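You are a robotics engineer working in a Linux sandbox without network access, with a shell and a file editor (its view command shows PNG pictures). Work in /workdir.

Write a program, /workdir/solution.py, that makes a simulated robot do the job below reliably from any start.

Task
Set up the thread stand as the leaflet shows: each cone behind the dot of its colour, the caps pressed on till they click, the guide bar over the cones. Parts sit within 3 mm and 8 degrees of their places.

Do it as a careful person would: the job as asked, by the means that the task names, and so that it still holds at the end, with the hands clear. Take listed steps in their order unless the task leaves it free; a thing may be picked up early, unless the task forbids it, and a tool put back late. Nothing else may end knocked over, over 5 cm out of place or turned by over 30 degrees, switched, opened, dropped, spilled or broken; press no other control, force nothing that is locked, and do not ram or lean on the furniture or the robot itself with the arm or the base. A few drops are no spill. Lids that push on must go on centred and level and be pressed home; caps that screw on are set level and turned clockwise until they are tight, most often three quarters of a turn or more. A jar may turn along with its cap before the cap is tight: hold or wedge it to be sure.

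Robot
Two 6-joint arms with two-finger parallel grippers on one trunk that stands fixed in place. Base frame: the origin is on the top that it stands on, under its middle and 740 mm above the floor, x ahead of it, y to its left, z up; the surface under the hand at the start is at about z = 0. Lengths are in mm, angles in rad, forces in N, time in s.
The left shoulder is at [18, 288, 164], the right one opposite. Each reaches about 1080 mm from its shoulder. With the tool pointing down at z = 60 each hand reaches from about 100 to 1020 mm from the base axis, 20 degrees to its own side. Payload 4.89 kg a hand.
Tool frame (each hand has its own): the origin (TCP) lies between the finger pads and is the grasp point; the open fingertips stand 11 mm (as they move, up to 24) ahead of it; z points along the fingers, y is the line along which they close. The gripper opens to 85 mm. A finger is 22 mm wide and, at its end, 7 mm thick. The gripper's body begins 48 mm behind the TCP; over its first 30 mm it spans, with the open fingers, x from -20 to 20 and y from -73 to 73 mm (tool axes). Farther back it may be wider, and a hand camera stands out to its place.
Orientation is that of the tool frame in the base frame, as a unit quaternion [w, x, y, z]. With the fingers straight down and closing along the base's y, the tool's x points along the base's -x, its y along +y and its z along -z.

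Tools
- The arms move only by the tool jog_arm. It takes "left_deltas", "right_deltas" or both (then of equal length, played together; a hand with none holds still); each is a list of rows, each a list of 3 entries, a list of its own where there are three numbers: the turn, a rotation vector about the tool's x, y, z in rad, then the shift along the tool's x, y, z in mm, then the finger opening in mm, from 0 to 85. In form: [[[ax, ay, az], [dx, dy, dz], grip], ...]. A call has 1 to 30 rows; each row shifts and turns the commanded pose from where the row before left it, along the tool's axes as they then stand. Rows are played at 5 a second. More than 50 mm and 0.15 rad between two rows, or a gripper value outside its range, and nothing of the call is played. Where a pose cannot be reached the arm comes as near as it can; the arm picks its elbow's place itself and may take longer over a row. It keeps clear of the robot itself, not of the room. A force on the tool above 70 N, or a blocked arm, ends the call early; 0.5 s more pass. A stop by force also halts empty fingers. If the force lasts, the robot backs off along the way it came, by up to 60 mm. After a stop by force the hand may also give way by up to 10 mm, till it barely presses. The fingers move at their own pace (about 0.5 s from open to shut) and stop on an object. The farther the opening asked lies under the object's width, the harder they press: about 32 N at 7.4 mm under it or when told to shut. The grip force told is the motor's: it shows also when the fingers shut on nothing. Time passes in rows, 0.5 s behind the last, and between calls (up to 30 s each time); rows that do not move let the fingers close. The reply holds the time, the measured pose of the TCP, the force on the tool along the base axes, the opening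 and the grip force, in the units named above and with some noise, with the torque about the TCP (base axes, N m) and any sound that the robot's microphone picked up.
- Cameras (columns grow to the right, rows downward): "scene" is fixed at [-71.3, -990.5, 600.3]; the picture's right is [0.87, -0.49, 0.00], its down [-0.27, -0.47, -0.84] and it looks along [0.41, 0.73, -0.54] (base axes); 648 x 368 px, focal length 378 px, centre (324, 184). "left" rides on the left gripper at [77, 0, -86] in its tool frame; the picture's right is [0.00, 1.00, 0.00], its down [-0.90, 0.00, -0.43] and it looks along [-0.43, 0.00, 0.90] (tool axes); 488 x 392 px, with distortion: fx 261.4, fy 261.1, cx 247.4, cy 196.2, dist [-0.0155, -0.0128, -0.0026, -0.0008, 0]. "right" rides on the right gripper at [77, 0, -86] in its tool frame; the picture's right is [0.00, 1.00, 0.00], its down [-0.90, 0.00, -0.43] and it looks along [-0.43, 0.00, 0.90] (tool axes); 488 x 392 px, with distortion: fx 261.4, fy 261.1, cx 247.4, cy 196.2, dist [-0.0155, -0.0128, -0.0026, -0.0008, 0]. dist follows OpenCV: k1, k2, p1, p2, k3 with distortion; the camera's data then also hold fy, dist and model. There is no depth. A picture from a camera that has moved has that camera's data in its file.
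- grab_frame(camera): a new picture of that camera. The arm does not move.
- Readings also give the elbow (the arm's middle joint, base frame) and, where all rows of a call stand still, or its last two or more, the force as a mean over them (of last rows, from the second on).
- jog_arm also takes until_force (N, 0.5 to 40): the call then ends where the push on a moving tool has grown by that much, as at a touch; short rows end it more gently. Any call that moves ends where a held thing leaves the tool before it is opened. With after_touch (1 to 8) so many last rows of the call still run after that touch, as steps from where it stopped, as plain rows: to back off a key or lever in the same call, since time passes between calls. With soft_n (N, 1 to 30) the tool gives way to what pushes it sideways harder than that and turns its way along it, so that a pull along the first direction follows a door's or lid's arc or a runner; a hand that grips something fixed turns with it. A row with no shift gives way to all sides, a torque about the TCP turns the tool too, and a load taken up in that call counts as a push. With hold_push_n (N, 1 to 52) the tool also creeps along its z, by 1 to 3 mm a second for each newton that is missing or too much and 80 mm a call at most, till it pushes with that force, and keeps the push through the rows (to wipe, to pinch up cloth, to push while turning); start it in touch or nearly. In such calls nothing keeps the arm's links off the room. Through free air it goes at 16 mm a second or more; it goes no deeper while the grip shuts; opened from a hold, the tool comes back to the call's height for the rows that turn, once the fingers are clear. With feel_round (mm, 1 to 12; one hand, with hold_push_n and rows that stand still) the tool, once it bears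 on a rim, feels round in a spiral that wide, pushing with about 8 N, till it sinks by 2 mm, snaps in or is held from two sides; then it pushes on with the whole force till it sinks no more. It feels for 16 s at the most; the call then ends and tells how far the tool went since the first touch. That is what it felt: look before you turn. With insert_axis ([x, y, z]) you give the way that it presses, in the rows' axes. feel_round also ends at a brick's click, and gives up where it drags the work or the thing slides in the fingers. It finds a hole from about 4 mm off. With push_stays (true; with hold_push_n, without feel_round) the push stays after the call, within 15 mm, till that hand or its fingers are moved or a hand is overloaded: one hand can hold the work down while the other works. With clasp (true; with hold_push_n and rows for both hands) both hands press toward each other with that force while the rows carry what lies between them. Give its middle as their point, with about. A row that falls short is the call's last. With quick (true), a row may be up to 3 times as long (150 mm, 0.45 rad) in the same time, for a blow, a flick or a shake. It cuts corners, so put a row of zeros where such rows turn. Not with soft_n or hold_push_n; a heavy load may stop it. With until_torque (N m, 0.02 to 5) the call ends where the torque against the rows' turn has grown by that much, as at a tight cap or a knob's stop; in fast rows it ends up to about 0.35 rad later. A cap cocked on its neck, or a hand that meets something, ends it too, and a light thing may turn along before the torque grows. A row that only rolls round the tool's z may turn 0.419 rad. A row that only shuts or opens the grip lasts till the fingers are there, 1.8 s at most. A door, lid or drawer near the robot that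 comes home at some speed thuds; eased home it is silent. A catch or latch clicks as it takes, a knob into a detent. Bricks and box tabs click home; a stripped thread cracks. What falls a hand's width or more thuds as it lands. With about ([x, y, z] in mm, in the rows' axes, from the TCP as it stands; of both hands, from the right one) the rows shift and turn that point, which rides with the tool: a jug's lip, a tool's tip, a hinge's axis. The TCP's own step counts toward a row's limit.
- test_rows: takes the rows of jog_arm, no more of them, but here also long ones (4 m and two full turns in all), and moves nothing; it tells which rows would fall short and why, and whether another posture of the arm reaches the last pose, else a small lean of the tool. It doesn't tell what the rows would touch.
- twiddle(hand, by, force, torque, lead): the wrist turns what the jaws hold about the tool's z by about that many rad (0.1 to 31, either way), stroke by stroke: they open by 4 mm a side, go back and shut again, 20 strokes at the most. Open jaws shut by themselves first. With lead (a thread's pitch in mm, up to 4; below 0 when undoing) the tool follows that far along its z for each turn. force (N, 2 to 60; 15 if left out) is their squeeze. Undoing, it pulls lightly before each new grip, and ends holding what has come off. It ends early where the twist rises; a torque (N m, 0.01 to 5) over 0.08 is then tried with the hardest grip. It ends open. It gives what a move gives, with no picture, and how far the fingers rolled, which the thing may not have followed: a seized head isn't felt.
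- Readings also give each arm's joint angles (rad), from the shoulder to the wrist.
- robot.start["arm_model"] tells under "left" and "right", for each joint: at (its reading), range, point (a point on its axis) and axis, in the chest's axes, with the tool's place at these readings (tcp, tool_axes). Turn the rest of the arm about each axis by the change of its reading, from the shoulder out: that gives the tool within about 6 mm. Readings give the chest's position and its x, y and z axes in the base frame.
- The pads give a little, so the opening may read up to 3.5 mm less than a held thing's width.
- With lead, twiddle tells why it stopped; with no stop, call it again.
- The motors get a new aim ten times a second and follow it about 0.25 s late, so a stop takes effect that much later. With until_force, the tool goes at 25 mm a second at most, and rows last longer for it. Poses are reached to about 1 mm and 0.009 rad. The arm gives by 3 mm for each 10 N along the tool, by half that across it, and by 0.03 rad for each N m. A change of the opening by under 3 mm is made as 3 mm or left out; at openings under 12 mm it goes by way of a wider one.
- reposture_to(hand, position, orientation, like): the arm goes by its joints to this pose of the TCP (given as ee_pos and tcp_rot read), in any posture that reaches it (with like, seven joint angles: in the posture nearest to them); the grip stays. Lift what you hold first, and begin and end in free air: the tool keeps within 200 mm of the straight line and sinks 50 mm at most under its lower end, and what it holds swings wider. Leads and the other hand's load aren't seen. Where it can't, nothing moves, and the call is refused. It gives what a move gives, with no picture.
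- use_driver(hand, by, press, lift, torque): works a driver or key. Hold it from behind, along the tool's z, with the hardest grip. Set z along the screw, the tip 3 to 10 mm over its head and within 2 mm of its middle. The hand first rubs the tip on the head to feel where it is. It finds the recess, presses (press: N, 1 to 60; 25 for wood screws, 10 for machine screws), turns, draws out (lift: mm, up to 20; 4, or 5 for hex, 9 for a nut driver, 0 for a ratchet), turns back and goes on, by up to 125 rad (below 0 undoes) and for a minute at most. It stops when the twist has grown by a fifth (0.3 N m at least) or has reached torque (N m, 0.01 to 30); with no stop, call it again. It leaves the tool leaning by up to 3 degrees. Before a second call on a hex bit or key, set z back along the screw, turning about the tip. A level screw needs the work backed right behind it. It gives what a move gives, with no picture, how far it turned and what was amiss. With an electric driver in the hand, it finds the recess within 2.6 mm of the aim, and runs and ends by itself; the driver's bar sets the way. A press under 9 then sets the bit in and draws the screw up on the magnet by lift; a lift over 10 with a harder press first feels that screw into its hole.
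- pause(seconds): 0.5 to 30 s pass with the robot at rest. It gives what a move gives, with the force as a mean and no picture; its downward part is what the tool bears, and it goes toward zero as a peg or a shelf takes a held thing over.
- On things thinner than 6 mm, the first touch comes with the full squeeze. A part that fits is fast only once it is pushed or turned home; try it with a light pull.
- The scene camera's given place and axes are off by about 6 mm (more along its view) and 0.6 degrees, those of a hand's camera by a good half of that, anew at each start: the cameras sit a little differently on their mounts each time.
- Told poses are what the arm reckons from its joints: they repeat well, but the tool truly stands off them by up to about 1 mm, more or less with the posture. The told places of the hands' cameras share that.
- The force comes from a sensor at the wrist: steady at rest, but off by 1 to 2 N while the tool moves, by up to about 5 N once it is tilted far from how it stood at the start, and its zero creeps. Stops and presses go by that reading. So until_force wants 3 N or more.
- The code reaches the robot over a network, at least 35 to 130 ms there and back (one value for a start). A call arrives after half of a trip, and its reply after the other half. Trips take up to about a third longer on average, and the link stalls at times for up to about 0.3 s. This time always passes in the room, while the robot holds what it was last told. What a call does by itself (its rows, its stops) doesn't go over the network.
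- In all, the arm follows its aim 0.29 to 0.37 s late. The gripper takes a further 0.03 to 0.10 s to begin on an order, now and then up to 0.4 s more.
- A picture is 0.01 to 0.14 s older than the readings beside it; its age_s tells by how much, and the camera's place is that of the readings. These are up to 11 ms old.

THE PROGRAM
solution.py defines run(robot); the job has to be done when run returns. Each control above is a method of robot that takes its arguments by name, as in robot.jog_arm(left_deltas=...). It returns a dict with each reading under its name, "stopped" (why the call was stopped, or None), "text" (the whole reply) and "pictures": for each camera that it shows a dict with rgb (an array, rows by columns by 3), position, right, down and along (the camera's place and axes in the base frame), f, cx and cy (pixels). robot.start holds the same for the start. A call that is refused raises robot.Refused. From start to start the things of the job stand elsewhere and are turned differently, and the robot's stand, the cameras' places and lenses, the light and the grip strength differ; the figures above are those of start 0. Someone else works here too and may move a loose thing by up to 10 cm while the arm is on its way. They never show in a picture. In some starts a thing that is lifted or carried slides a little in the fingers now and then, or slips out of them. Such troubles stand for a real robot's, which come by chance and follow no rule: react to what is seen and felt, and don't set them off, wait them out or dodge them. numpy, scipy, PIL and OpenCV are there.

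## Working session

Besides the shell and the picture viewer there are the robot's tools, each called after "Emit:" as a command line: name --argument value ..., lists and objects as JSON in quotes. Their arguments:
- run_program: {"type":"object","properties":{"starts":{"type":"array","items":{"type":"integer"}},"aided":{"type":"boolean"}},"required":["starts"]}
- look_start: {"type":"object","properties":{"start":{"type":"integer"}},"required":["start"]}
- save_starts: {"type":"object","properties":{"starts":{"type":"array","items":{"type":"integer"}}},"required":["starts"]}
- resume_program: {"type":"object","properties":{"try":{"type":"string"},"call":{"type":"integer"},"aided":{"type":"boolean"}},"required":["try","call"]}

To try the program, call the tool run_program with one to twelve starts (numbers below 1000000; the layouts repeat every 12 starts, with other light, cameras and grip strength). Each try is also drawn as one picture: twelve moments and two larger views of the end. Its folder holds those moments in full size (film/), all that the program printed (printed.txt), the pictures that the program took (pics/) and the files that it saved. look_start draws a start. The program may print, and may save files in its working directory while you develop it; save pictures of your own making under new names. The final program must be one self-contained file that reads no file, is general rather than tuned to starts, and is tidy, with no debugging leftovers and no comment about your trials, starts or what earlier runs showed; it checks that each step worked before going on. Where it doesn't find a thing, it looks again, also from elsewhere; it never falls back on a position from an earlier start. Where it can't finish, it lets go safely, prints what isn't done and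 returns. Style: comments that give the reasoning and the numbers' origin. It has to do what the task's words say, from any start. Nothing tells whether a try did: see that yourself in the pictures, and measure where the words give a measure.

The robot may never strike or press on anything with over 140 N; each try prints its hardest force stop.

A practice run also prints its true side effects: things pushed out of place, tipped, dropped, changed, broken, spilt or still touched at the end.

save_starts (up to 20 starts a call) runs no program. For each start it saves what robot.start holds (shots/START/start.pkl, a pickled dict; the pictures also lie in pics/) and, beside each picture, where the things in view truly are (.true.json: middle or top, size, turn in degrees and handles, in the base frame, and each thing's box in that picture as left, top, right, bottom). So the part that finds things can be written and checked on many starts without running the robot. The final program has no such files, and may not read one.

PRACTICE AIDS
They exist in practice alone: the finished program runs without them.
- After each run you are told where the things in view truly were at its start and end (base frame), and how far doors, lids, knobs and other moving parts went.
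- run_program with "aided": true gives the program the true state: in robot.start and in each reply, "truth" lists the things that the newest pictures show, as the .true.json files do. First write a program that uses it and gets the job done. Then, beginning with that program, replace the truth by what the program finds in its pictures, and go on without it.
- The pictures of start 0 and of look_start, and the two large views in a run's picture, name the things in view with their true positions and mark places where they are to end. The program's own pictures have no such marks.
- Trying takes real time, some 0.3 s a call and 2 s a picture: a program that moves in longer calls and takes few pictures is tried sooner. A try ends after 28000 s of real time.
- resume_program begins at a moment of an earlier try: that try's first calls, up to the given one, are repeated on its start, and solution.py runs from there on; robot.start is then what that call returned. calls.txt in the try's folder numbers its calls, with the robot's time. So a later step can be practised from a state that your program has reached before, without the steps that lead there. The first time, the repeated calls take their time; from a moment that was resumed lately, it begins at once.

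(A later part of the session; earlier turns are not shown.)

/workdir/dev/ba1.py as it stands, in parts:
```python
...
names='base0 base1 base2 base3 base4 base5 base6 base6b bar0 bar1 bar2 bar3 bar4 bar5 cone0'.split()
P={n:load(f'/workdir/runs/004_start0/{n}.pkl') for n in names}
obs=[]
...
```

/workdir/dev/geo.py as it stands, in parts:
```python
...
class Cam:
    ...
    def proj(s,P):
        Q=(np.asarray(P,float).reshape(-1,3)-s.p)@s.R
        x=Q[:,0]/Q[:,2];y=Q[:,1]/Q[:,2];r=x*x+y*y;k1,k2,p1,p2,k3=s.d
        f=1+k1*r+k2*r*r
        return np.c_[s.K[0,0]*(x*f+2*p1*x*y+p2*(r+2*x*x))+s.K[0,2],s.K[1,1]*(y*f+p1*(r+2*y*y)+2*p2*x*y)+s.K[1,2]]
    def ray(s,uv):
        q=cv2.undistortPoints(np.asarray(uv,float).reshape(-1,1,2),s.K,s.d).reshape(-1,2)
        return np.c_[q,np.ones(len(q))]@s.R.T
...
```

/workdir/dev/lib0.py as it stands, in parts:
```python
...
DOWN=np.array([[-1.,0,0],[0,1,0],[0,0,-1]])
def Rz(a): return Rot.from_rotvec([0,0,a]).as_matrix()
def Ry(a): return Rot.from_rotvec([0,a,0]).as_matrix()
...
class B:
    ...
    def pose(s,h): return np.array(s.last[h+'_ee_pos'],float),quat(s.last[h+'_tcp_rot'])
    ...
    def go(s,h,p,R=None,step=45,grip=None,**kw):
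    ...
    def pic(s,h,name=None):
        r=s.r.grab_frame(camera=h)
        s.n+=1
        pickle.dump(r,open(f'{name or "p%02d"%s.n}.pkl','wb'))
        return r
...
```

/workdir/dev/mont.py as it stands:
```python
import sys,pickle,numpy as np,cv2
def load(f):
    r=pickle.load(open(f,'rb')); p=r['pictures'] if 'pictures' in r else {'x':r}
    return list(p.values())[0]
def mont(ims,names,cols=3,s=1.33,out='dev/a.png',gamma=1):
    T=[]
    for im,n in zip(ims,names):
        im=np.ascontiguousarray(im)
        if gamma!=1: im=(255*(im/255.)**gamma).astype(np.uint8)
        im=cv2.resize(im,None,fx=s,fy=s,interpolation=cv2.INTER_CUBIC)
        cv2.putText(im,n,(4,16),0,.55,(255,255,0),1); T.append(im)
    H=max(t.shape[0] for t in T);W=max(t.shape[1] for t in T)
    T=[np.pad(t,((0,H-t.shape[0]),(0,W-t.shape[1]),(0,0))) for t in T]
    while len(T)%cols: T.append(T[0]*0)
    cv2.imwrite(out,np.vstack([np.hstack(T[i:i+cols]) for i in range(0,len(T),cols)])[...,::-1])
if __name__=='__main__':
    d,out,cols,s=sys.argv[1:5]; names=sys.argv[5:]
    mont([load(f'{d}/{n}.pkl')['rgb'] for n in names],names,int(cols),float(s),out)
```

```bash
cd /workdir/dev; cat > meas.py <<'EOF'
from geo import *
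D=np.array([0.029,0.15,-1.69,-.0028,-.0051,-.002])
def cam(n,d=D,run='004_start0'): return Cam(load(f'/workdir/runs/{run}/{n}.pkl'),d)
def ortho(c,cen,yaw,half,s=8,gamma=.7,step=5):
    a=np.arange(-half[0],half[0],1/s); b=np.arange(-half[1],half[1],1/s)
    A,Bv=np.meshgrid(a,b,indexing='ij')
    P=np.array(cen)+A[...,None]*[np.cos(yaw),np.sin(yaw),0]+Bv[...,None]*[-np.sin(yaw),np.cos(yaw),0]
    uv=c.proj(P).reshape(*A.shape,2).astype(np.float32)
    im=cv2.remap(c.rgb,uv[...,0],uv[...,1],cv2.INTER_CUBIC)
    im=(255*(im/255)**gamma).astype(np.uint8)
    o=im.copy()
    for v in np.arange(-200,200,step):
        i=int(round((v+half[0])*s)); j=int(round((v+half[1])*s)); col=(255,0,0) if v==0 else (255,255,0)
        if 0<=i<im.shape[0]: o[i]=col
        if 0<=j<im.shape[1]: o[:,j]=col
    return cv2.addWeighted(im,.7,o,.3,0)
def tri(obs):
    A=np.zeros((3,3));b=np.zeros(3)
    for n,uv in obs:
        c=cam(n); r=c.ray(uv)[0]; r/=np.linalg.norm(r); M=np.eye(3)-np.outer(r,r); A+=M; b+=M@c.p
    return np.linalg.solve(A,b)
def edges(c,P,T,w,sign=0):
    uv=c.proj(P); t=c.proj(P+T*.01)-uv; t/=np.linalg.norm(t,axis=1)[:,None]; n=np.c_[t[:,1],-t[:,0]]
    s=np.arange(-w,w+.01,.25)
    q=(uv[:,None]+n[:,None]*s[None,:,None]).astype(np.float32)
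    im=cv2.GaussianBlur(c.rgb.astype(np.float32),(0,0),.6)
    prof=cv2.remap(im,q[...,0],q[...,1],cv2.INTER_CUBIC)
    g=np.gradient(prof,axis=1); g=np.linalg.norm(g,axis=2)
    k=g[:,1:-1].argmax(1)+1; i=np.arange(len(k)); a,b,d=g[i,k-1],g[i,k],g[i,k+1]
    off=s[k]+.25*np.clip(.5*(a-d)/(a-2*b+d-1e-9),-1,1)
    return uv+n*off[:,None],n,b*4,(b>=a)&(b>=d)
def fitcirc(names,c0,r0,sel=None,fixz=False,thr=5,w0=2.5):
    x=np.r_[c0,r0].astype(float); C=[cam(n) if isinstance(n,str) else n for n in names]
    a=np.arange(64)*2*np.pi/64; U=np.c_[np.cos(a),np.sin(a),0*a]; T=np.c_[-np.sin(a),np.cos(a),0*a]
    for w in (w0,2,1.5,1.5):
        E=[]
        for c in C:
            e,n,g,ok=edges(c,x[:3]+x[3]*U,T,w); ok&=g>thr
            if sel:
                d=c.p-x[:3]; d=d[:2]/np.linalg.norm(d[:2]); ok&=sel(U[:,:2]@d)
            E.append((e,n,ok))
        z=x[2]
        f=lambda x:np.concatenate([((c.proj(x[:3]+x[3]*U)-e)*n).sum(1)[ok] for c,(e,n,ok) in zip(C,E)]+[[(x[2]-z)*(100 if fixz else .001)]])
        r=least_squares(f,x,loss='cauchy',f_scale=.3); x=r.x
    return x.round(2),len(r.fun),np.median(np.abs(r.fun)).round(2)
if __name__=='__main__':
    a=.0234; ex=np.array([np.cos(a),np.sin(a),0]); ey=np.array([-np.sin(a),np.cos(a),0]); o=np.array([316.04,-152.61,0])
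    loc=lambda P:np.array([(P-o)@ex,(P-o)@ey,P[2]]).round(2)
    h=lambda x,y:((x+.5)/2-.5,(y+.5)/2-.5)
    print('pin tips')
    print(loc(tri([('base1',h(637,355)),('base2',h(1665-976,165)),('base5',h(635,1228-784))])))
    print(loc(tri([('base1',h(344,361)),('base2',h(1278-976,175)),('base5',h(354,1238-784))])))
    S=tri([('base1',h(496,390)),('base2',h(1473.5-976,296)),('base5',h(498,1120-784)),('base6',h(1474-976,1202-784)),('bar0',h(496,602))]); print('socket',loc(S))
    B=tri([('bar0',h(516,289)),('bar1',h(1501-976,353)),('bar2',h(530,1200-784)),('bar4',h(1479-976,1229-784))]); print('barhub',B)
    eyes=[tri([('bar0',h(409,193)),('bar1',h(1355-976,220)),('bar2',h(334,1026-784)),('bar4',h(1578-976,1016-784))]),tri([('bar0',h(577,154)),('bar1',h(1588-976,169)),('bar2',h(653,954-784)),('bar4',h(1671-976,1237-784))]),
      tri([('bar0',h(251,230)),('bar1',h(1143-976,270)),('bar2',h(55,1091-784))]),tri([('bar0',h(754,114)),('bar1',h(1838-976,114))])]
    print(np.round(eyes,2))
    by=np.arctan2(*(eyes[3]-eyes[2])[[1,0]])-np.pi/2; print(np.degrees(by))
    ims=[ortho(cam('base2'),S,a,(25,25),10,1),ortho(cam('base1'),S,a,(25,25),10,1),ortho(cam('bar2'),[B[0],B[1],26],by,(25,25),10,1)]
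    mont(ims,['','',''],3,1,'a.png')
    m=(eyes[0]+eyes[1])/2
    mont([ortho(cam('base1'),o+[0,0,18]+50*ex,a,(80,190),5,1,10),ortho(cam('bar1'),m,by,(80,190),5,1,10)],['',''],1,1,'b.png')
    print('hub rel',(B-m)@[np.cos(by),np.sin(by),0],(B-m)@[-np.sin(by),np.cos(by),0])
    print('cap hole',fitcirc(['cap0','cap1','cone0','cone2'],[341,-485,16],4.5))
    print('cap hub',fitcirc(['cap0','cap1','cone0','cone2'],[341,-485,16],10))
    print('cap flange',fitcirc(['cap0','cap1','cone0','cone2'],[341,-485,3],18))
    print('cone core in',fitcirc(['cone0','cone1','cone2','mast0'],[427,-454,105],9))
    print('cone core out',fitcirc(['cone0','cone1','cone2','mast0'],[427,-454,105],12))
    print('cone shoulder',fitcirc(['cone0','cone1','mast0'],[427,-454,95],22,lambda d:d<0))
    print('cone foot',fitcirc(['cone0','cone1','cone2','cap0'],[427,-454,2],28,lambda d:d>.3))
    print('holder hole',fitcirc(['hold0','hold1','hold2','hold3'],[234,-661,47],4.5,thr=2))
    print('holder top',fitcirc(['hold0','hold1','hold3'],[234,-661,47],12,lambda d:d<-.2,thr=2))
    print('holder flange',fitcirc(['hold0','hold1','hold2','hold3'],[234,-661,2],23,lambda d:d>-.2,thr=2))
    print('pad hole',fitcirc(['bar0','base2','base0','bar3'],[269,72,9],5,thr=2))
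EOF
python3 meas.py
```

```text
pin tips
[ 43.3   43.3  145.99]
[ 42.97 -42.2  147.94]
socket [97.84  0.16 52.3 ]
barhub [ 222.02670025 -140.57764664   25.19570653]
[[ 177.14 -193.95    9.73]
 [ 159.49 -111.14   11.14]
 [ 195.12 -277.23    9.47]
 [ 141.63  -27.63    9.86]]
12.096496066886669
hub rel 55.02691425214321 0.44425014671840657
cap hole (array([ 341.76, -485.37,   16.95,    4.12]), 257, np.float64(0.22))
cap hub (array([ 341.51, -485.09,   16.09,   10.78]), 238, np.float64(0.31))
cap flange (array([ 341.83, -485.3 ,    3.61,   18.1 ]), 246, np.float64(0.2))
cone core in (array([ 428.14, -453.84,  105.45,    8.26]), 257, np.float64(0.21))
cone core out (array([ 427.98, -453.46,  104.98,   10.73]), 238, np.float64(0.36))
cone shoulder (array([ 427.82, -453.76,   94.57,   20.94]), 97, np.float64(0.19))
cone foot (array([ 4.3051e+02, -4.5426e+02, -2.2000e-01,  2.9630e+01]), 90, np.float64(0.49))
holder hole (array([ 234.59, -660.84,   47.63,    4.39]), 257, np.float64(0.21))
holder top (array([ 235.14, -660.96,   46.84,   11.58]), 79, np.float64(0.36))
holder flange (array([ 2.3506e+02, -6.6087e+02,  4.5000e-01,  2.3400e+01]), 145, np.float64(0.19))
pad hole (array([268.61,  71.79,  10.36,   4.54]), 191, np.float64(0.23))
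```

View /workdir/dev/a.png

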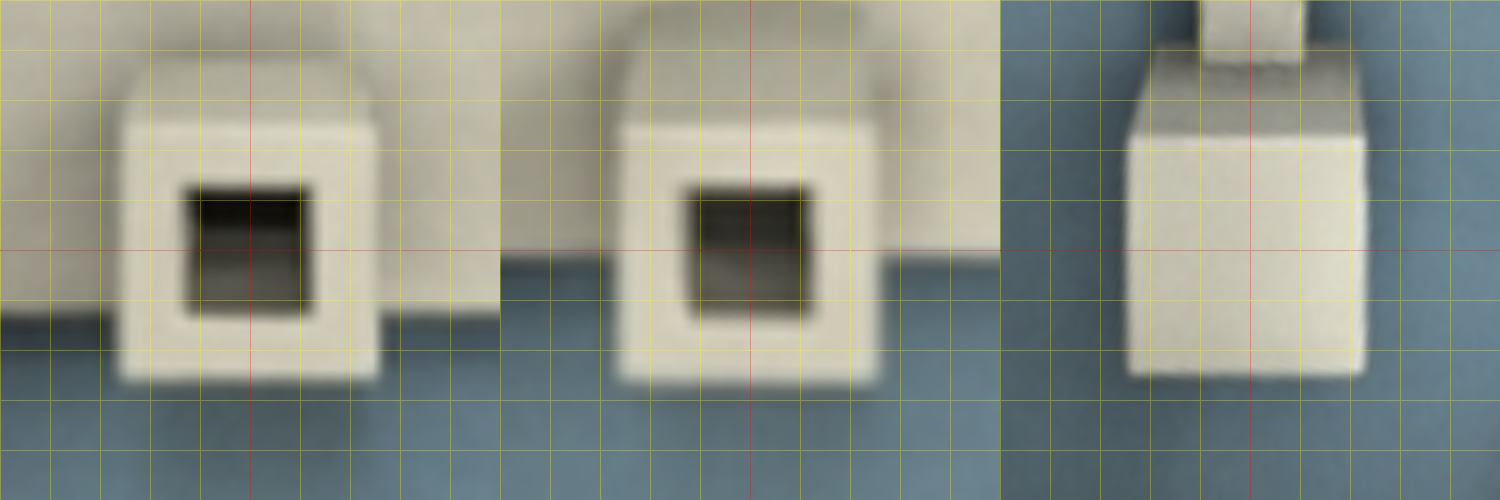

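View /workdir/dev/b.png

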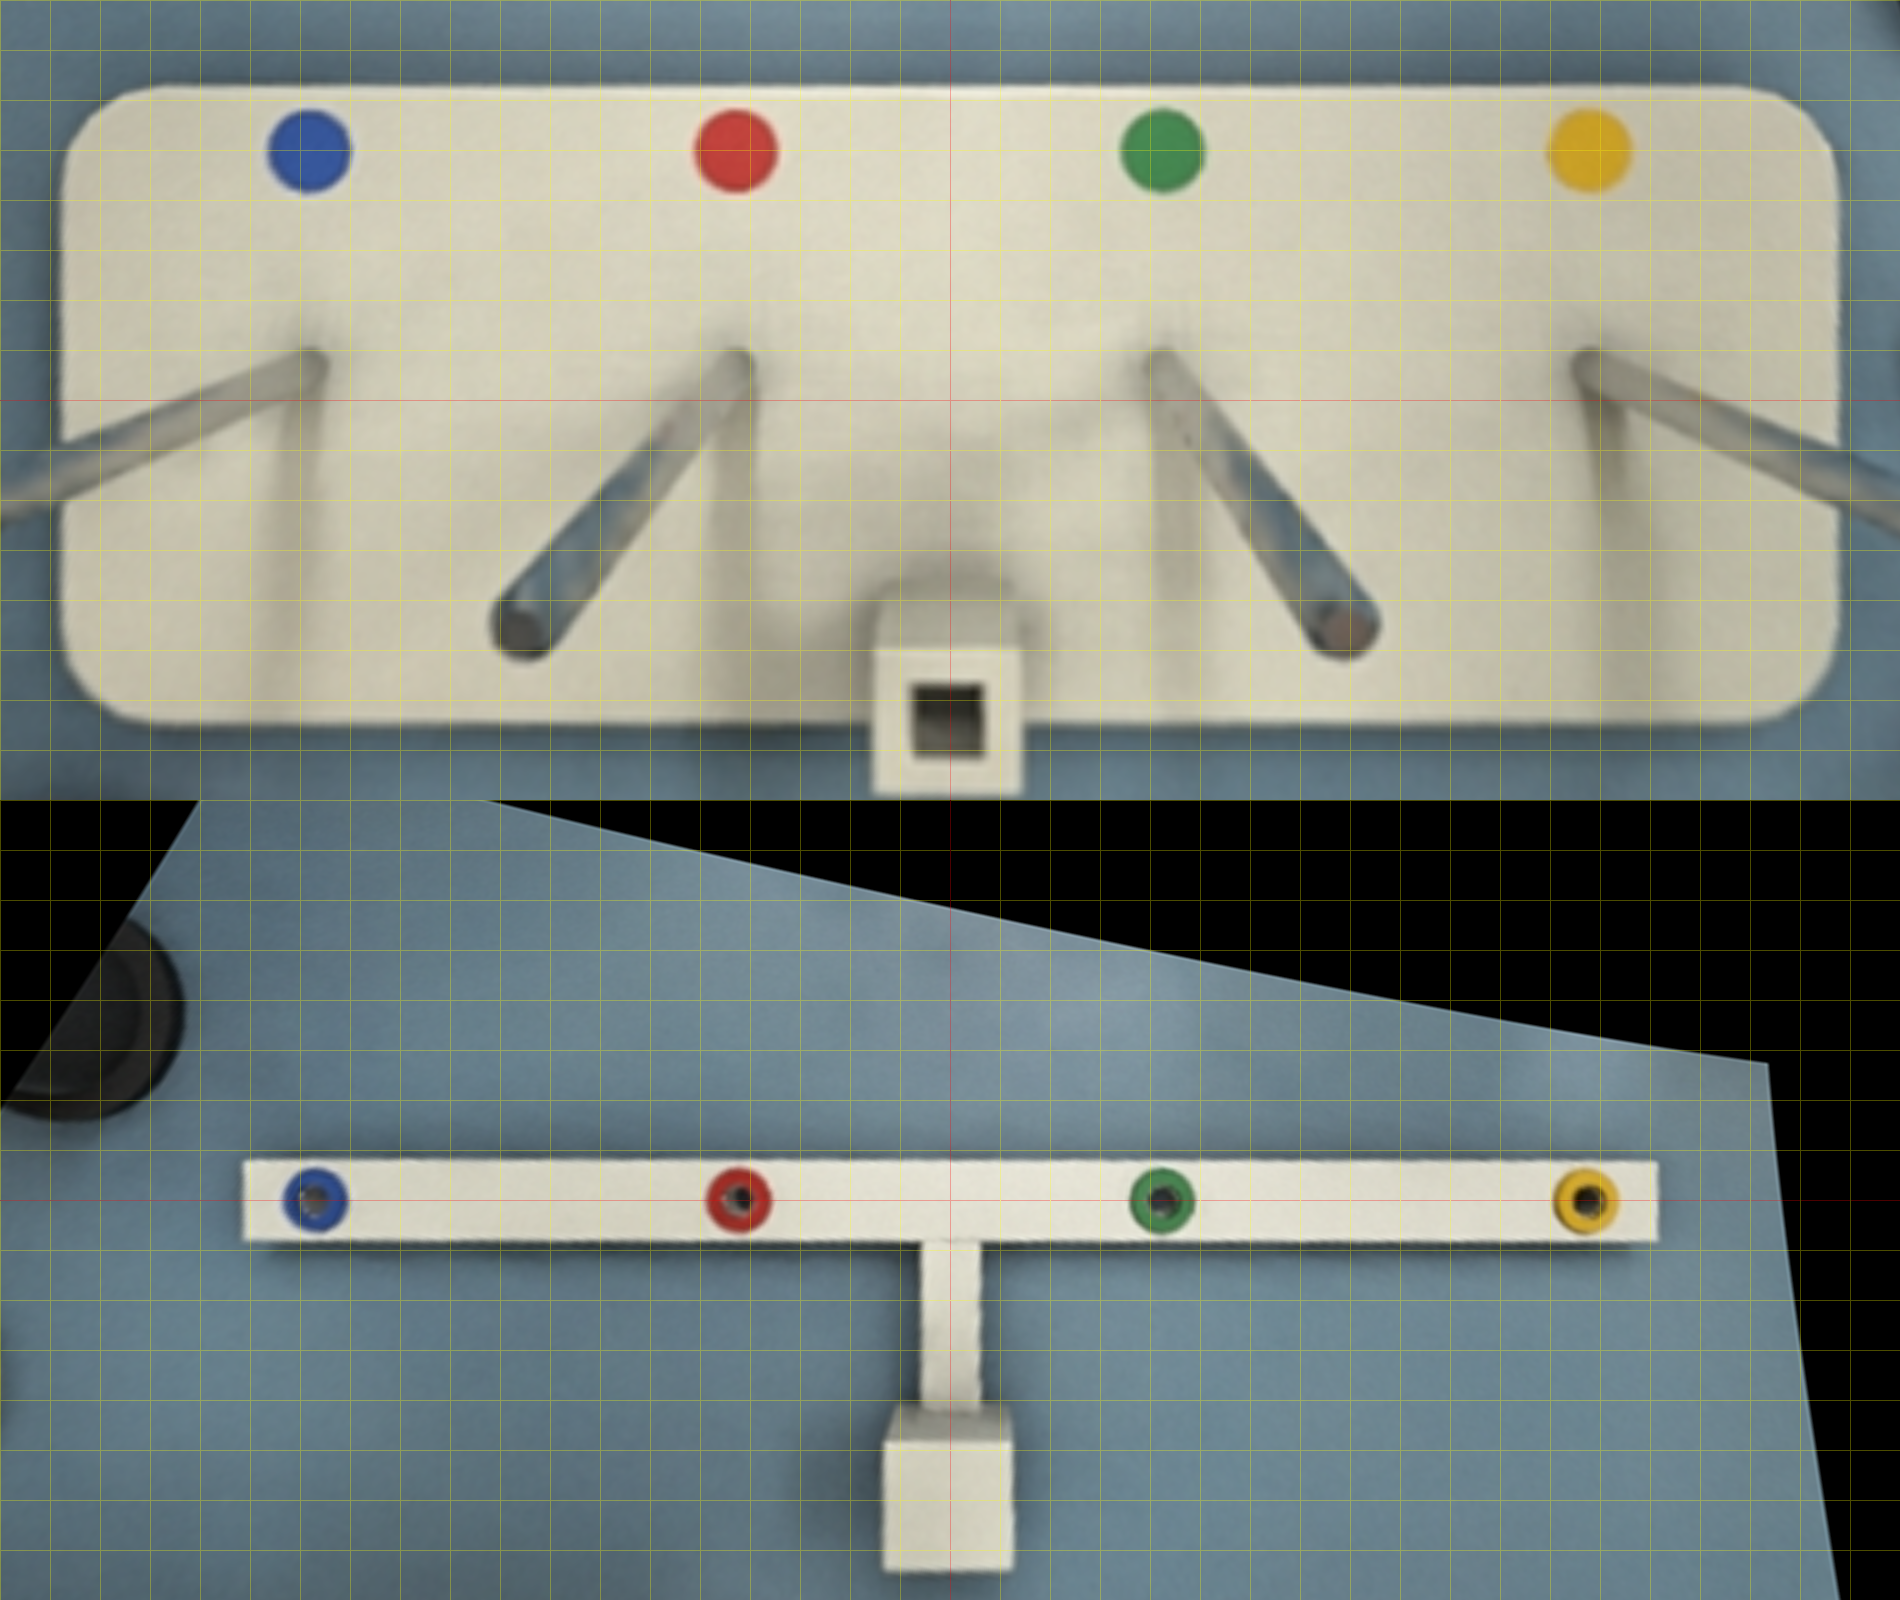

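```bash
cd /workdir; cat > dev/e3.py <<'EOF'
def run(robot):
    b=B(robot)
    h='right'
    def pr(tag):
        p,R=b.pose(h); print(tag,b.last['t'],p,Rot.from_matrix(DOWN.T@R).as_rotvec().round(4),b.last[h+'_contact_force'],b.last[h+'_width'],b.last[h+'_gripper_force'],b.last['stopped'])
    def jog(rows,**k): b.last=robot.jog_arm(**{h+'_deltas':rows},**k)
    Z=[0,0,0]
    b.go(h,[350,-400,300],DOWN); pr('start')
    for i in range(4): jog([[Z,Z,85]]); pr('zero')
    for i in range(2): b.last=robot.pause(seconds=1); pr('pause')
    for i in range(6): jog([[Z,[0,.3,0],85]]); pr('y+.3')
    for i in range(6): jog([[Z,[0,-1,0],85]]); pr('y-1')
    for i in range(4): jog([[Z,[0,0,3],85]]); pr('z3')
    for i in range(4): jog([[Z,[0,0,10],85]]); pr('z10')
    for i in range(4): jog([[Z,[0,0,-10],85],[Z,Z,85],[Z,Z,85]]); pr('z-10,0,0')
    for i in range(4): jog([[Z,[0,0,2],85]]*5,until_force=4); pr('z2x5 uf')
    for i in range(6): jog([[Z,[0,0,40*(-1)**i],85]]); pr('z40')
    for i in range(6): jog([[Z,[40*(-1)**i,0,0],85]]*3); pr('x120')
    for i in range(4): jog([[[.004,0,0],Z,85]]); pr('rx.004')
    for i in range(4): jog([[[-.004,0,0],Z,85]]); pr('rx-.004')
    for k in range(5):
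        b.go(h,[350,-400+30*k,250],DOWN)
        for i in range(3): b.go(h,[350,-400+30*k,250],DOWN)
    b.go(h,[330,-600,200],DOWN)
    for g in (85,70,54,40,24,12,0):
        jog([[Z,Z,g]]); pr('grip%d'%g); b.pic(h,'g%d'%g)
    print(b.last['text'])
    print(robot.test_rows(right_deltas=[[Z,[200,300,200],85]]))
    print(robot.test_rows(right_deltas=[[Z,[0,300,0],85],[Z,[254,44,170],85]]))
    print(robot.test_rows(right_deltas=[[Z,[0,300,0],85],[Z,[220,300,170],85]]))
EOF
cat dev/lib0.py dev/e3.py > solution.py
```

```text
(no output)
```

Emit:
run_program --starts '[0]'

```text
start 0: the program ran to its end; ended at 88 s after 93 calls; force stops 0; side effects: none; picture: runs/005_start0/film.png
truly, at the start (base frame, mm): thread stand base middle [367.0, -152.0, 74.0], turned -89.0 degrees; felt pad middle [329.0, 262.0, 5.0], turned -35.0 degrees; cone holder middle [168.0, -341.0, 24.0], turned -46.0 degrees; yellow thread cone middle [427.0, -454.0, 53.0], turned -82.0 degrees; felt pad middle [269.0, 72.0, 5.0], turned -94.0 degrees; cone holder middle [209.0, -501.0, 24.0], turned 82.0 degrees; green thread cone middle [433.0, 91.0, 53.0], turned -98.0 degrees; felt pad middle [520.0, 9.0, 5.0], turned -113.0 degrees; cone holder middle [518.0, -214.0, 24.0], turned 158.0 degrees; red thread cone middle [485.0, -336.0, 53.0], turned -86.0 degrees; cone holder middle [234.0, -661.0, 24.0], turned -59.0 degrees; blue thread cone middle [509.0, 205.0, 53.0], turned 41.0 degrees; square mast middle [557.0, -550.0, 111.0], turned -121.0 degrees; thread guide bar middle [197.0, -147.0, 13.0], turned -78.0 degrees; spool cap middle [339.0, 182.0, 8.0], turned -88.0 degrees; spool cap middle [341.0, -485.0, 8.0], turned 39.0 degrees
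truly, at the end (base frame, mm): thread stand base middle [367.0, -152.0, 74.0], turned -89.0 degrees; cone holder middle [168.0, -341.0, 24.0], turned -46.0 degrees; yellow thread cone middle [427.0, -454.0, 53.0], turned -82.0 degrees; cone holder middle [209.0, -501.0, 24.0], turned 82.0 degrees; green thread cone middle [433.0, 91.0, 53.0], turned -98.0 degrees; felt pad middle [520.0, 9.0, 5.0], turned -113.0 degrees; cone holder middle [518.0, -214.0, 24.0], turned 158.0 degrees; red thread cone middle [485.0, -336.0, 53.0], turned -86.0 degrees; cone holder middle [234.0, -661.0, 24.0], turned -59.0 degrees; blue thread cone middle [509.0, 205.0, 53.0], turned 41.0 degrees; square mast middle [557.0, -550.0, 111.0], turned -121.0 degrees; spool cap middle [341.0, -485.0, 8.0], turned 39.0 degrees; spool cap middle [251.0, -357.0, 8.0], turned -109.0 degrees; mast holder middle [557.0, -550.0, 18.0], turned -121.0 degrees; leaflet middle [693.0, -160.0, 133.0], turned -85.0 degrees
 1. ] [ 0.002 -0.004  0.004] F [0.0, 0.6, 1.0] w 85.2 []
grip85 81.0 [ 329.7 -600.2  201. ] [ 0.008 -0.004  0.006] [0.1, 0.7, 0.7] 85.2 0.1 None
grip70 82.2 [ 329.7 -600.2  201. ] [ 0.006 -0.004  0.006] [0.2, 0.6, 0.9] 70.0 0.1 None
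grip54 83.4 [ 329.7 -600.2  201. ] [ 0.006 -0.004  0.006] [-0.1, 0.7, 0.9] 54.0 0.1 None
grip40 84.6 [ 329.7 -600.2  200.9] [ 0.006 -0.004  0.006] [-0.2, 0.7, 0.6] 40.0 0.1 None
grip24 85.8 [ 329.8 -600.2  201.8] [ 0.006 -0.004  0.006] [0.2, 0.4, 0.4] 24.0 0.0 None
grip12 86.9 [ 329.8 -600.2  201.8] [ 0.006 -0.004  0.006] [0.1, 0.4, 0.6] 12.0 0.0 None
grip0 88.1 [ 329.8 -600.2  201.8] [ 0.006 -0.004  0.006] [0.1, 0.4, 0.6] 0.0 24.4 None
t: 88.1
left_ee_pos: [640.2, 96.2, 245.0]
left_tcp_rot: [0.0, -0.001, 1.0, -0.001]
left_contact_force: [-0.4, 0.4, 0.1]
left_mean force: [-0.22, 0.3, 0.11]
left_moment: [-0.06, -0.04, 0.0]
left_width: 85.2
left_gripper_force: 0.1
left_joint angles: [0.305, 0.398, 0.0, 1.349, 1.749, 1.571, 0.307]
left_elbow: [215.1, 364.1, 556.1]
right_ee_pos: [329.8, -600.2, 201.8]
right_tcp_rot: [0.002, 0.003, 1.0, -0.003]
right_contact_force: [0.1, 0.4, 0.6]
right_mean force: [0.11, 0.49, 0.47]
right_moment: [-0.03, 0.01, -0.01]
right_width: 0.0
right_gripper_force: 24.4
right_joint angles: [-1.014, -0.449, 0.0, 2.286, 1.847, 1.571, -1.011]
right_elbow: [-30.8, -260.0, 547.0]
right joints allow a turn about the tool's z of: [4.014, -1.92]
chest position: [-0.1, -0.0, 164.1]
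chest axes: [[1.0, 0.0, 0.0], [0.0, 1.0, 0.0], [0.0, 0.0, 1.0]]
{'stopped': None, 'text': "right hand would fall short: row 1 (row 1: the arm would meet the robot's body; short by 245.0 mm and 0.0 rad; no clear posture reaches the last pose from here)", 'right hand would fall short': "row 1 (row 1: the arm would meet the robot's body; short by 245.0 mm and 0.0 rad; no clear posture reaches the last pose from here)", 'pictures': {}}
{'stopped': None, 'text': "right hand would fall short: row 2 (row 2: the arm would meet the robot's body; short by 171.0 mm and 0.0 rad; no clear posture reaches the last pose from here; it does with the tool turned by [-0.524, 0.0, 0.0] rad about the base axes)", 'right hand would fall short': "row 2 (row 2: the arm would meet the robot's body; short by 171.0 mm and 0.0 rad; no clear posture reaches the last pose from here; it does with the tool turned by [-0.524, 0.0, 0.0] rad about the base axes)", 'pictures': {}}
{'stopped': None, 'text': 'every row is in reach', 'every row is in reach': '', 'pictures': {}}
```

```bash
cd /workdir; cat runs/005_start0/printed.txt | cut -c1-900;  python3 dev/mont.py runs/005_start0 dev/a.png 3 1.3 g85 g54 g40 g24 g12 g0
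```

```text
right t 1.5 goal [ 350. -400.  300.] err [-0.4  0.  -0.3] [ 0.002 -0.006 -0.002] F [0.3, 0.5, 0.9] w 85.2 []
start 1.5 [ 349.6 -400.   299.7] [ 0.002 -0.006 -0.002] [0.3, 0.5, 0.9] 85.2 0.1 None
zero 2.6 [ 350.1 -399.9  299.4] [ 0.002  0.    -0.002] [0.1, 0.0, 0.6] 85.2 0.1 None
zero 3.5 [ 350.1 -399.9  299.4] [ 0.002  0.    -0.002] [0.3, 0.2, 0.8] 85.2 0.1 None
zero 4.4 [ 350.1 -399.9  299.4] [ 0.002  0.    -0.002] [0.2, 0.2, 0.8] 85.2 0.1 None
zero 5.3 [ 350.1 -399.9  299.4] [ 0.002  0.    -0.002] [0.3, 0.2, 0.8] 85.2 0.0 None
pause 6.9 [ 350.1 -399.9  299.5] [ 0.002  0.    -0.002] [0.0, 0.3, 0.4] 85.2 0.0 None
pause 8.4 [ 350.1 -399.9  299.5] [ 0.002  0.    -0.002] [0.1, 0.1, 0.7] 85.2 0.2 None
y+.3 9.3 [ 350.1 -399.9  299.4] [ 0.002  0.    -0.002] [0.4, 0.3, 0.5] 85.2 0.0 None
y+.3 10.3 [ 350.1 -399.9  299.4] [ 0.002  0.    -0.002] [0.2, 0.1, 0.5] 85.2 0.2 None
y+.3 11.2 [ 350.6 -399.3  299.4] [ 0.002  0.    -0.002] [-0.1, 0.2, 0.7] 85.2 0.0 None
y+.3 12.1 [ 350.6 -399.3  299.4] [ 0.002  0.    -0.002] [-0.2, 0.1, 0.6] 85.2 0.1 None
y+.3 13.0 [ 349.5 -398.6  299.4] [ 0.002  0.    -0.002] [-0.1, -0.3, 0.0] 85.2 0.0 None
y+.3 13.9 [ 349.5 -398.7  299.4] [ 0.002  0.    -0.002] [-0.1, -0.1, 0.1] 85.2 0.2 None
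y-1 14.8 [ 350.8 -399.3  299.2] [ 0.002  0.    -0.002] [0.2, 0.3, 0.1] 85.2 0.1 None
y-1 15.7 [ 350.  -400.   299.4] [ 0.002  0.    -0.002] [-0.3, 0.3, 0.3] 85.2 0.1 None
y-1 16.6 [ 350.5 -401.4  299.3] [ 0.002  0.    -0.002] [-0.4, 0.7, 0.6] 85.2 0.0 None
y-1 17.6 [ 350.  -402.3  299.4] [ 0.002  0.    -0.002] [-0.5, 0.6, 0.7] 85.2 0.0 None
y-1 18.5 [ 350.5 -403.6  299.1] [ 0.002  0.    -0.002] [0.1, 0.7, 0.2] 85.2 0.1 None
y-1 19.4 [ 350.4 -403.6  299. ] [ 0.002  0.    -0.002] [0.0, 0.7, 0.0] 85.2 0.2 None
z3 20.3 [ 349.9 -404.5  296.4] [ 0.002 -0.002 -0.002] [-0.1, 0.7, 0.4] 85.2 0.0 None
z3 21.2 [ 350.4 -404.4  293.6] [ 0.002  0.    -0.002] [0.5, 0.6, 0.6] 85.2 0.0 None
z3 22.1 [ 350.  -404.5  290.6] [ 0.002  0.    -0.002] [0.7, 0.4, 1.2] 85.2 0.0 None
z3 23.0 [ 350.2 -404.3  287.5] [ 0.002  0.    -0.002] [-0.2, 0.9, 1.3] 85.2 0.1 None
z10 23.9 [ 350.1 -404.3  277.6] [ 0.002  0.    -0.002] [0.0, 0.2, 1.1] 85.2 0.1 None
z10 24.9 [ 350.2 -404.6  267.9] [ 0.002  0.    -0.002] [1.1, 0.1, 0.8] 85.2 0.1 None
z10 25.8 [ 350.  -404.5  257.4] [ 0.002  0.    -0.002] [-0.1, -0.1, 0.8] 85.2 0.1 None
z10 26.7 [ 350.  -404.3  247.7] [ 0.002  0.    -0.002] [-0.2, -0.2, 1.6] 85.2 0.1 None
z-10,0,0 28.0 [ 349.9 -404.5  257.9] [ 0.002  0.    -0.002] [0.5, 0.2, 0.1] 85.2 0.0 None
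z-10,0,0 29.3 [ 349.9 -404.4  267.5] [ 0.002  0.    -0.002] [0.0, 0.5, -0.1] 85.2 0.0 None
z-10,0,0 30.6 [ 349.9 -404.4  277.8] [ 0.002  0.    -0.002] [0.4, -0.1, 0.0] 85.2 0.1 None
z-10,0,0 31.9 [ 349.9 -404.3  287.6] [ 0.002  0.    -0.002] [0.5, 0.0, -0.1] 85.2 0.1 None
z2x5 uf 33.6 [ 349.9 -404.4  277.3] [ 0.002  0.    -0.002] [-0.3, 0.3, 1.0] 85.2 0.1 None
z2x5 uf 35.4 [ 350.4 -404.6  267.6] [ 0.002  0.    -0.002] [0.8, 0.4, 0.8] 85.2 0.0 None
z2x5 uf 37.1 [ 350.4 -404.7  257.6] [ 0.002  0.    -0.002] [0.5, -0.1, 0.4] 85.2 0.1 None
z2x5 uf 38.8 [ 350.2 -404.6  248.1] [ 0.002  0.    -0.002] [0.2, 0.6, 1.3] 85.2 0.0 None
z40 39.7 [ 349.7 -404.1  208. ] [ 0.002  0.002 -0.002] [0.4, 0.4, 1.0] 85.2 0.1 None
z40 40.6 [ 349.9 -404.1  247.6] [ 0.004 -0.004 -0.002] [0.0, 0.0, 0.1] 85.2 0.0 None
z40 41.5 [ 349.8 -404.2  207.6] [ 0.     0.002 -0.002] [0.3, 0.7, 0.8] 85.2 0.1 None
z40 42.4 [ 350.2 -404.4  247.9] [ 0.004 -0.004 -0.002] [-0.3, 0.3, 0.0] 85.2 0.1 None
z40 43.3 [ 350.4 -404.4  207.7] [ 0.002  0.002 -0.002] [0.3, 0.5, 0.7] 85.2 0.1 None
z40 44.2 [ 350.3 -404.5  247.8] [ 0.004 -0.004 -0.002] [-0.2, -0.3, 0.2] 85.2 0.1 None
x120 45.6 [ 230.3 -403.9  247.5] [ 0.004 -0.008 -0.002] [0.6, 0.6, 1.0] 85.2 0.1 None
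x120 46.9 [ 350.1 -403.9  247.4] [ 0.002  0.004 -0.002] [0.5, 0.7, 0.4] 85.2 0.0 None
x120 48.2 [ 230.6 -404.3  247.7] [ 0.004 -0.006 -0.002] [0.6, 0.5, 0.6] 85.2 0.1 None
x120 49.5 [ 350.1 -404.2  247.2] [ 0.002  0.004 -0.002] [-0.4, -0.3, 0.7] 85.2 0.1 None
x120 50.8 [ 230.6 -403.6  247.5] [ 0.004 -0.008 -0.002] [0.2, 0.4, 0.0] 85.2 0.1 None
x120 52.1 [ 349.9 -404.1  247.3] [ 0.002  0.004 -0.002] [-0.4, -0.2, 0.6] 85.2 0.0 None
rx.004 53.0 [ 349.8 -404.2  247.5] [ 0.002 -0.002 -0.002] [-0.5, -0.1, 0.4] 85.2 0.1 None
rx.004 54.0 [ 349.8 -404.2  247.5] [ 0.002  0.    -0.002] [-0.4, 0.0, 0.5] 85.2 0.1 None
rx.004 54.9 [ 350.7 -404.4  247.4] [ 0.008  0.004 -0.002] [-0.2, 0.9, 0.3] 85.2 0.1 None
rx.004 55.8 [ 349.8 -404.   247.6] [ 0.014 -0.004 -0.002] [-0.3, -0.1, 0.3] 85.2 0.1 None
rx-.004 56.7 [ 349.8 -404.1  247.6] [ 0.014 -0.004 -0.002] [-0.4, -0.1, 0.3] 85.2 0.0 None
rx-.004 57.6 [ 349.8 -404.1  247.6] [ 0.014 -0.004 -0.002] [-0.3, -0.1, 0.2] 85.2 0.2 None
rx-.004 58.5 [ 349.9 -404.1  247.6] [ 0.002 -0.002 -0.002] [-0.2, 0.2, 0.7] 85.2 0.1 None
rx-.004 59.4 [ 349.9 -404.2  247.6] [ 0.002  0.    -0.002] [-0.2, 0.2, 0.8] 85.2 0.0 None
right t 60.3 goal [ 350. -400.  250.] err [ 0.2  0.3 -0.2] [ 0.002  0.    -0.002] F [-0.1, 0.2, 0.7] w 85.2 []
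right t 61.2 goal [ 350. -400.  250.] err [ 0.1  0.1 -0.1] [-0.004 -0.006  0.006] F [-0.1, -0.1, 0.1] w 85.2 []
right t 62.2 goal [ 350. -400.  250.] err [-0.6 -0.8  0.3] [-0.002  0.008 -0.002] F [0.8, -0.1, 0.0] w 85.2 []
right t 63.1 goal [ 350. -400.  250.] err [0.3 0.5 0.1] [ 0.002  0.    -0.002] F [0.1, 0.2, 0.5] w 85.2 []
right t 64.0 goal [ 350. -370.  250.] err [ 0.6 -0.1  0. ] [ 0.004  0.    -0.002] F [0.1, -0.2, 0.6] w 85.2 []
right t 64.9 goal [ 350. -370.  250.] err [ 0.2  0.2 -0.2] [-0.006 -0.006  0.008] F [0.0, 0.2, 0.2] w 85.2 []
right t 65.8 goal [ 350. -370.  250.] err [ 0.3  0.2 -0.2] [ 0.002  0.    -0.002] F [0.0, -0.5, 0.5] w 85.2 []
right t 66.7 goal [ 350. -370.  250.] err [-0.9 -0.3  0.8] [ 0.002  0.    -0.002] F [0.1, 0.2, 0.3] w 85.2 []
right t 67.8 goal [ 350. -340.  250.] err [0.2 0.1 0. ] [ 0.     0.002 -0.002] F [0.0, 0.0, 0.4] w 85.2 []
right t 68.7 goal [ 350. -340.  250.] err [ 0.3 -0.1  0. ] [-0.006  0.004 -0.002] F [-0.3, 0.1, 0.6] w 85.2 []
right t 69.6 goal [ 350. -340.  250.] err [ 0.1  0.  -0.1] [-0.002 -0.004  0.008] F [0.2, 0.2, 0.5] w 85.2 []
right t 70.5 goal [ 350. -340.  250.] err [0.2 0.  0. ] [ 0.008  0.    -0.002] F [0.1, -0.4, 0.3] w 85.2 []
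right t 71.4 goal [ 350. -310.  250.] err [-0.3  0.1 -0.2] [-0.004  0.004  0.   ] F [0.0, 0.0, 0.7] w 85.2 []
right t 72.3 goal [ 350. -310.  250.] err [-0.1 -0.7 -0.2] [ 0.    -0.006 -0.002] F [-0.2, -0.3, 0.6] w 85.2 []
right t 73.2 goal [ 350. -310.  250.] err [-0.5  0.6  0. ] [ 0.004  0.008 -0.002] F [0.1, -0.2, 0.6] w 85.2 []
right t 74.1 goal [ 350. -310.  250.] err [0.2 0.  0.6] [-0.002 -0.008 -0.002] F [0.2, -0.1, 0.4] w 85.2 []
right t 75.1 goal [ 350. -280.  250.] err [ 0.3  0.4 -0.7] [0.    0.002 0.006] F [-0.5, -0.7, 0.5] w 85.2 []
right t 76.0 goal [ 350. -280.  250.] err [-0.1 -0.4  0.6] [-0.002  0.    -0.004] F [0.1, 0.0, 0.0] w 85.2 []
right t 76.9 goal [ 350. -280.  250.] err [-0.2 -0.6 -0.6] [-0.002  0.002 -0.004] F [-0.3, -0.1, 0.7] w 85.2 []
right t 77.8 goal [ 350. -280.  250.] err [0.2 0.5 0.3] [-0.002  0.002  0.006] F [0.4, -0.3, 0.0] w 85.2 []
right t 80.1 goal [ 330. -600.  200.] err [-0.5 -0.3  1. ] [ 0.002 -0.004  0.004] F [0.0, 0.6, 1.0] w 85.2 []
grip85 81.0 [ 329.7 -600.2  201. ] [ 0.008 -0.004  0.006] [0.1, 0.7, 0.7] 85.2 0.1 None
grip70 82.2 [ 329.7 -600.2  201. ] [ 0.006 -0.004  0.006] [0.2, 0.6, 0.9] 70.0 0.1 None
grip54 83.4 [ 329.7 -600.2  201. ] [ 0.006 -0.004  0.006] [-0.1, 0.7, 0.9] 54.0 0.1 None
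grip40 84.6 [ 329.7 -600.2  200.9] [ 0.006 -0.004  0.006] [-0.2, 0.7, 0.6] 40.0 0.1 None
grip24 85.8 [ 329.8 -600.2  201.8] [ 0.006 -0.004  0.006] [0.2, 0.4, 0.4] 24.0 0.0 None
grip12 86.9 [ 329.8 -600.2  201.8] [ 0.006 -0.004  0.006] [0.1, 0.4, 0.6] 12.0 0.0 None
grip0 88.1 [ 329.8 -600.2  201.8] [ 0.006 -0.004  0.006] [0.1, 0.4, 0.6] 0.0 24.4 None
t: 88.1
left_ee_pos: [640.2, 96.2, 245.0]
left_tcp_rot: [0.0, -0.001, 1.0, -0.001]
left_contact_force: [-0.4, 0.4, 0.1]
left_mean force: [-0.22, 0.3, 0.11]
left_moment: [-0.06, -0.04, 0.0]
left_width: 85.2
left_gripper_force: 0.1
left_joint angles: [0.305, 0.398, 0.0, 1.349, 1.749, 1.571, 0.307]
left_elbow: [215.1, 364.1, 556.1]
right_ee_pos: [329.8, -600.2, 201.8]
right_tcp_rot: [0.002, 0.003, 1.0, -0.003]
right_contact_force: [0.1, 0.4, 0.6]
right_mean force: [0.11, 0.49, 0.47]
right_moment: [-0.03, 0.01, -0.01]
right_width: 0.0
right_gripper_force: 24.4
right_joint angles: [-1.014, -0.449, 0.0, 2.286, 1.847, 1.571, -1.011]
right_elbow: [-30.8, -260.0, 547.0]
right joints allow a turn about the tool's z of: [4.014, -1.92]
chest position: [-0.1, -0.0, 164.1]
chest axes: [[1.0, 0.0, 0.0], [0.0, 1.0, 0.0], [0.0, 0.0, 1.0]]
{'stopped': None, 'text': "right hand would fall short: row 1 (row 1: the arm would meet the robot's body; short by 245.0 mm and 0.0 rad; no clear posture reaches the last pose from here)", 'right hand would fall short': "row 1 (row 1: the arm would meet the robot's body; short by 245.0 mm and 0.0 rad; no clear posture reaches the last pose from here)", 'pictures': {}}
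{'stopped': None, 'text': "right hand would fall short: row 2 (row 2: the arm would meet the robot's body; short by 171.0 mm and 0.0 rad; no clear posture reaches the last pose from here; it does with the tool turned by [-0.524, 0.0, 0.0] rad about the base axes)", 'right hand would fall short': "row 2 (row 2: the arm would meet the robot's body; short by 171.0 mm and 0.0 rad; no clear posture reaches the last pose from here; it does with the tool turned by [-0.524, 0.0, 0.0] rad about the base axes)", 'pictures': {}}
{'stopped': None, 'text': 'every row is in reach', 'every row is in reach': '', 'pictures': {}}
```

```bash
cd /workdir; cat > dev/e4.py <<'EOF'
def run(robot):
    b=B(robot)
    h='right'
    def pr(tag):
        p,R=b.pose(h); print(tag,b.last['t'],p,Rot.from_matrix(DOWN.T@R).as_rotvec().round(4),b.last[h+'_contact_force'],b.last[h+'_width'],b.last[h+'_gripper_force'],b.last['stopped'])
    def jog(rows,**k): b.last=robot.jog_arm(**{h+'_deltas':rows},**k)
    Z=[0,0,0]
    b.go('left',[600,300,400]); b.go('left',[450,300,400])
    b.go(h,[350,-600,300],DOWN)
    b.go(h,[370,-640,40],DOWN)
    for g in (85,70,54,40,24,12):
        b.go(h,[370,-640,32],DOWN,grip=g); jog([[Z,Z,g]]);
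        jog([[Z,[0,0,1],g]]*28,until_force=4); pr('touch%d'%g)
        if g==85: print(b.last['text'])
        b.last=robot.pause(seconds=.5); pr('  rest')
        jog([[Z,[0,0,-5],g]]); pr('  back5')
    b.go(h,[370,-640,330],DOWN,grip=85)
    b.go(h,[420,-200,330],DOWN)
    # left camera looks at the right hand
    R=Rz(-np.pi/2)@Ry(-1.13)@DOWN
    b.go('left',[420,150,480],R); b.pic('left','side0')
    b.go(h,[420,-200,330],Rz(np.pi/2)@DOWN); b.pic('left','side1')
    b.go(h,[420,-200,330],Rz(np.pi/2)@DOWN,grip=54); jog([[Z,Z,54]]); b.pic('left','side2')
    b.go(h,[420,-200,330],Rz(np.pi/2)@DOWN,grip=24); jog([[Z,Z,24]]); b.pic('left','side3')
    b.go(h,[420,-200,330],Rz(-np.pi/2)@DOWN,grip=85); b.pic('left','side4')
    b.go(h,[420,-450,330],DOWN,grip=85)
    b.go('left',[420,150,400],DOWN)
    b.go('left',[300,50,400],Rz(-np.pi*.8)@Ry(-.3)@DOWN); b.pic('left','pole0')
    b.go('left',[200,50,400],Rz(-np.pi*.9)@Ry(-.3)@DOWN); b.pic('left','pole1')
    b.go('left',[250,50,450],Rz(-np.pi*.8)@Ry(-.8)@DOWN); b.pic('left','pole2')
    b.go('left',[250,50,400],DOWN);
    b.go('left',[150,50,400],DOWN); b.pic('left','pole3')
EOF
cat dev/lib0.py dev/e4.py > solution.py
```

```text
(no output)
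```

Emit:
run_program --starts '[0]'

```text
start 0: the program ran to its end; ended at 92 s after 59 calls; force stops 0; side effects: none; picture: runs/006_start0/film.png
truly, at the start (base frame, mm): thread stand base middle [367.0, -152.0, 74.0], turned -89.0 degrees; felt pad middle [329.0, 262.0, 5.0], turned -35.0 degrees; cone holder middle [168.0, -341.0, 24.0], turned -46.0 degrees; yellow thread cone middle [427.0, -454.0, 53.0], turned -82.0 degrees; felt pad middle [269.0, 72.0, 5.0], turned -94.0 degrees; cone holder middle [209.0, -501.0, 24.0], turned 82.0 degrees; green thread cone middle [433.0, 91.0, 53.0], turned -98.0 degrees; felt pad middle [520.0, 9.0, 5.0], turned -113.0 degrees; cone holder middle [518.0, -214.0, 24.0], turned 158.0 degrees; red thread cone middle [485.0, -336.0, 53.0], turned -86.0 degrees; cone holder middle [234.0, -661.0, 24.0], turned -59.0 degrees; blue thread cone middle [509.0, 205.0, 53.0], turned 41.0 degrees; square mast middle [557.0, -550.0, 111.0], turned -121.0 degrees; thread guide bar middle [197.0, -147.0, 13.0], turned -78.0 degrees; spool cap middle [339.0, 182.0, 8.0], turned -88.0 degrees; spool cap middle [341.0, -485.0, 8.0], turned 39.0 degrees
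truly, at the end (base frame, mm): thread stand base middle [367.0, -152.0, 74.0], turned -89.0 degrees; felt pad middle [329.0, 262.0, 5.0], turned -35.0 degrees; cone holder middle [168.0, -341.0, 24.0], turned -46.0 degrees; yellow thread cone middle [427.0, -454.0, 53.0], turned -82.0 degrees; felt pad middle [269.0, 72.0, 5.0], turned -94.0 degrees; cone holder middle [209.0, -501.0, 24.0], turned 82.0 degrees; green thread cone middle [433.0, 91.0, 53.0], turned -98.0 degrees; felt pad middle [520.0, 9.0, 5.0], turned -113.0 degrees; cone holder middle [518.0, -214.0, 24.0], turned 158.0 degrees; red thread cone middle [485.0, -336.0, 53.0], turned -86.0 degrees; felt pad middle [282.0, 380.0, 5.0], turned -13.0 degrees; cone holder middle [234.0, -661.0, 24.0], turned -59.0 degrees; blue thread cone middle [509.0, 205.0, 53.0], turned 41.0 degrees; square mast middle [557.0, -550.0, 111.0], turned -121.0 degrees; thread guide bar middle [197.0, -147.0, 13.0], turned -78.0 degrees; spool cap middle [339.0, 182.0, 8.0], turned -88.0 degrees
5.5 [ 370.5 -639.6   24.2] [-0.008  0.002  0.006] [0.4, -0.3, 1.4] 24.5 0.0 stopped in row 10 (right hand): the force on the tool changed by as much as was asked; the commanded pose now lies on the row's line, as far along as the tool got
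  rest 46.6 [ 370.5 -639.6   24.2] [-0.008  0.002  0.006] [0.5, -0.4, 1.1] 24.5 0.1 None
  back5 47.5 [ 370.3 -639.3   29.1] [-0.008  0.002  0.006] [0.5, 0.7, 0.1] 24.5 0.0 None
right t 49.1 goal [ 370. -640.   32.] err [-0.3 -0.1  0.2] [ 0.002 -0.002 -0.004] F [0.2, 0.6, 0.4] w 12.5 []
touch12 52.5 [ 369.9 -640.3   24.5] [ 0.002 -0.002 -0.004] [0.4, 0.3, 1.3] 12.5 0.0 stopped in row 10 (right hand): the force on the tool changed by as much as was asked; the commanded pose now lies on the row's line, as far along as the tool got
  rest 53.5 [ 369.9 -640.3   24.5] [ 0.002 -0.002 -0.004] [0.3, 0.5, 1.3] 12.5 0.1 None
  back5 54.5 [ 369.8 -639.9   29.5] [ 0.002 -0.002 -0.004] [-0.2, 0.0, 0.3] 12.5 0.0 None
right t 56.8 goal [ 370. -640.  330.] err [ 0.5 -0.3 -0.5] [0.002 0.002 0.004] F [0.0, 0.8, 0.3] w 85.2 []
right t 59.5 goal [ 420. -200.  330.] err [-1.  -1.   1.2] [ 0.    -0.002 -0.002] F [-0.3, 0.4, 0.2] w 85.2 []
left t 63.0 goal [420. 150. 480.] err [0.1 1.  0.8] [-0.0082 -0.0032  0.0002] F [2.1, 1.8, -1.1] w 85.2 []
right t 66.2 goal [ 420. -200.  330.] err [0.3 0.5 0.2] [ 0.0014  0.0014 -0.0028] F [0.1, 0.7, 1.1] w 85.2 []
right t 67.8 goal [ 420. -200.  330.] err [-0.2 -0.3  0. ] [0.     0.     0.0071] F [0.0, 0.1, -0.1] w 54.5 []
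right t 69.7 goal [ 420. -200.  330.] err [ 0.2  0.6 -0.1] [ 0.      0.     -0.0028] F [-0.2, -0.4, -0.1] w 24.5 []
right t 74.0 goal [ 420. -200.  330.] err [-0.6  0.9 -0.4] [-0.0015 -0.0015  1.4186] F [0.3, -0.1, 0.5] w 85.2 []
right t 75.0 goal [ 420. -450.  330.] err [-1.000e-01  2.519e+02 -4.000e-01] [ 0.     -0.003   2.9914] F [0.4, 0.0, 0.6] w 85.2 []
left t 78.5 goal [420. 150. 400.] err [-0.7  0.  -0.3] [ 0.002 -0.002  0.006] F [0.1, 0.0, 0.1] w 85.2 []
left t 82.8 goal [300.  50. 400.] err [ 0.  -0.6  0. ] [ 0.0048 -0.0022 -0.0038] F [1.4, 0.8, 0.3] w 85.2 []
left t 84.2 goal [200.  50. 400.] err [-0.4  0.1 -0.5] [0.0002 0.0053 0.0015] F [1.0, 0.7, -0.1] w 85.2 []
left t 86.0 goal [250.  50. 450.] err [1.1 0.2 0.1] [ 0.0023 -0.0053 -0.0004] F [2.2, 1.5, -0.5] w 85.2 []
left t 90.5 goal [250.  50. 400.] err [-0.4 -0.6  0. ] [-0.004 -0.002 -0.004] F [0.3, 0.0, 0.1] w 85.2 []
left t 91.9 goal [150.  50. 400.] err [-0.3  0.9 -0.1] [ 0.004 -0.002  0.006] F [0.1, 0.2, 0.1] w 85.2 []
```

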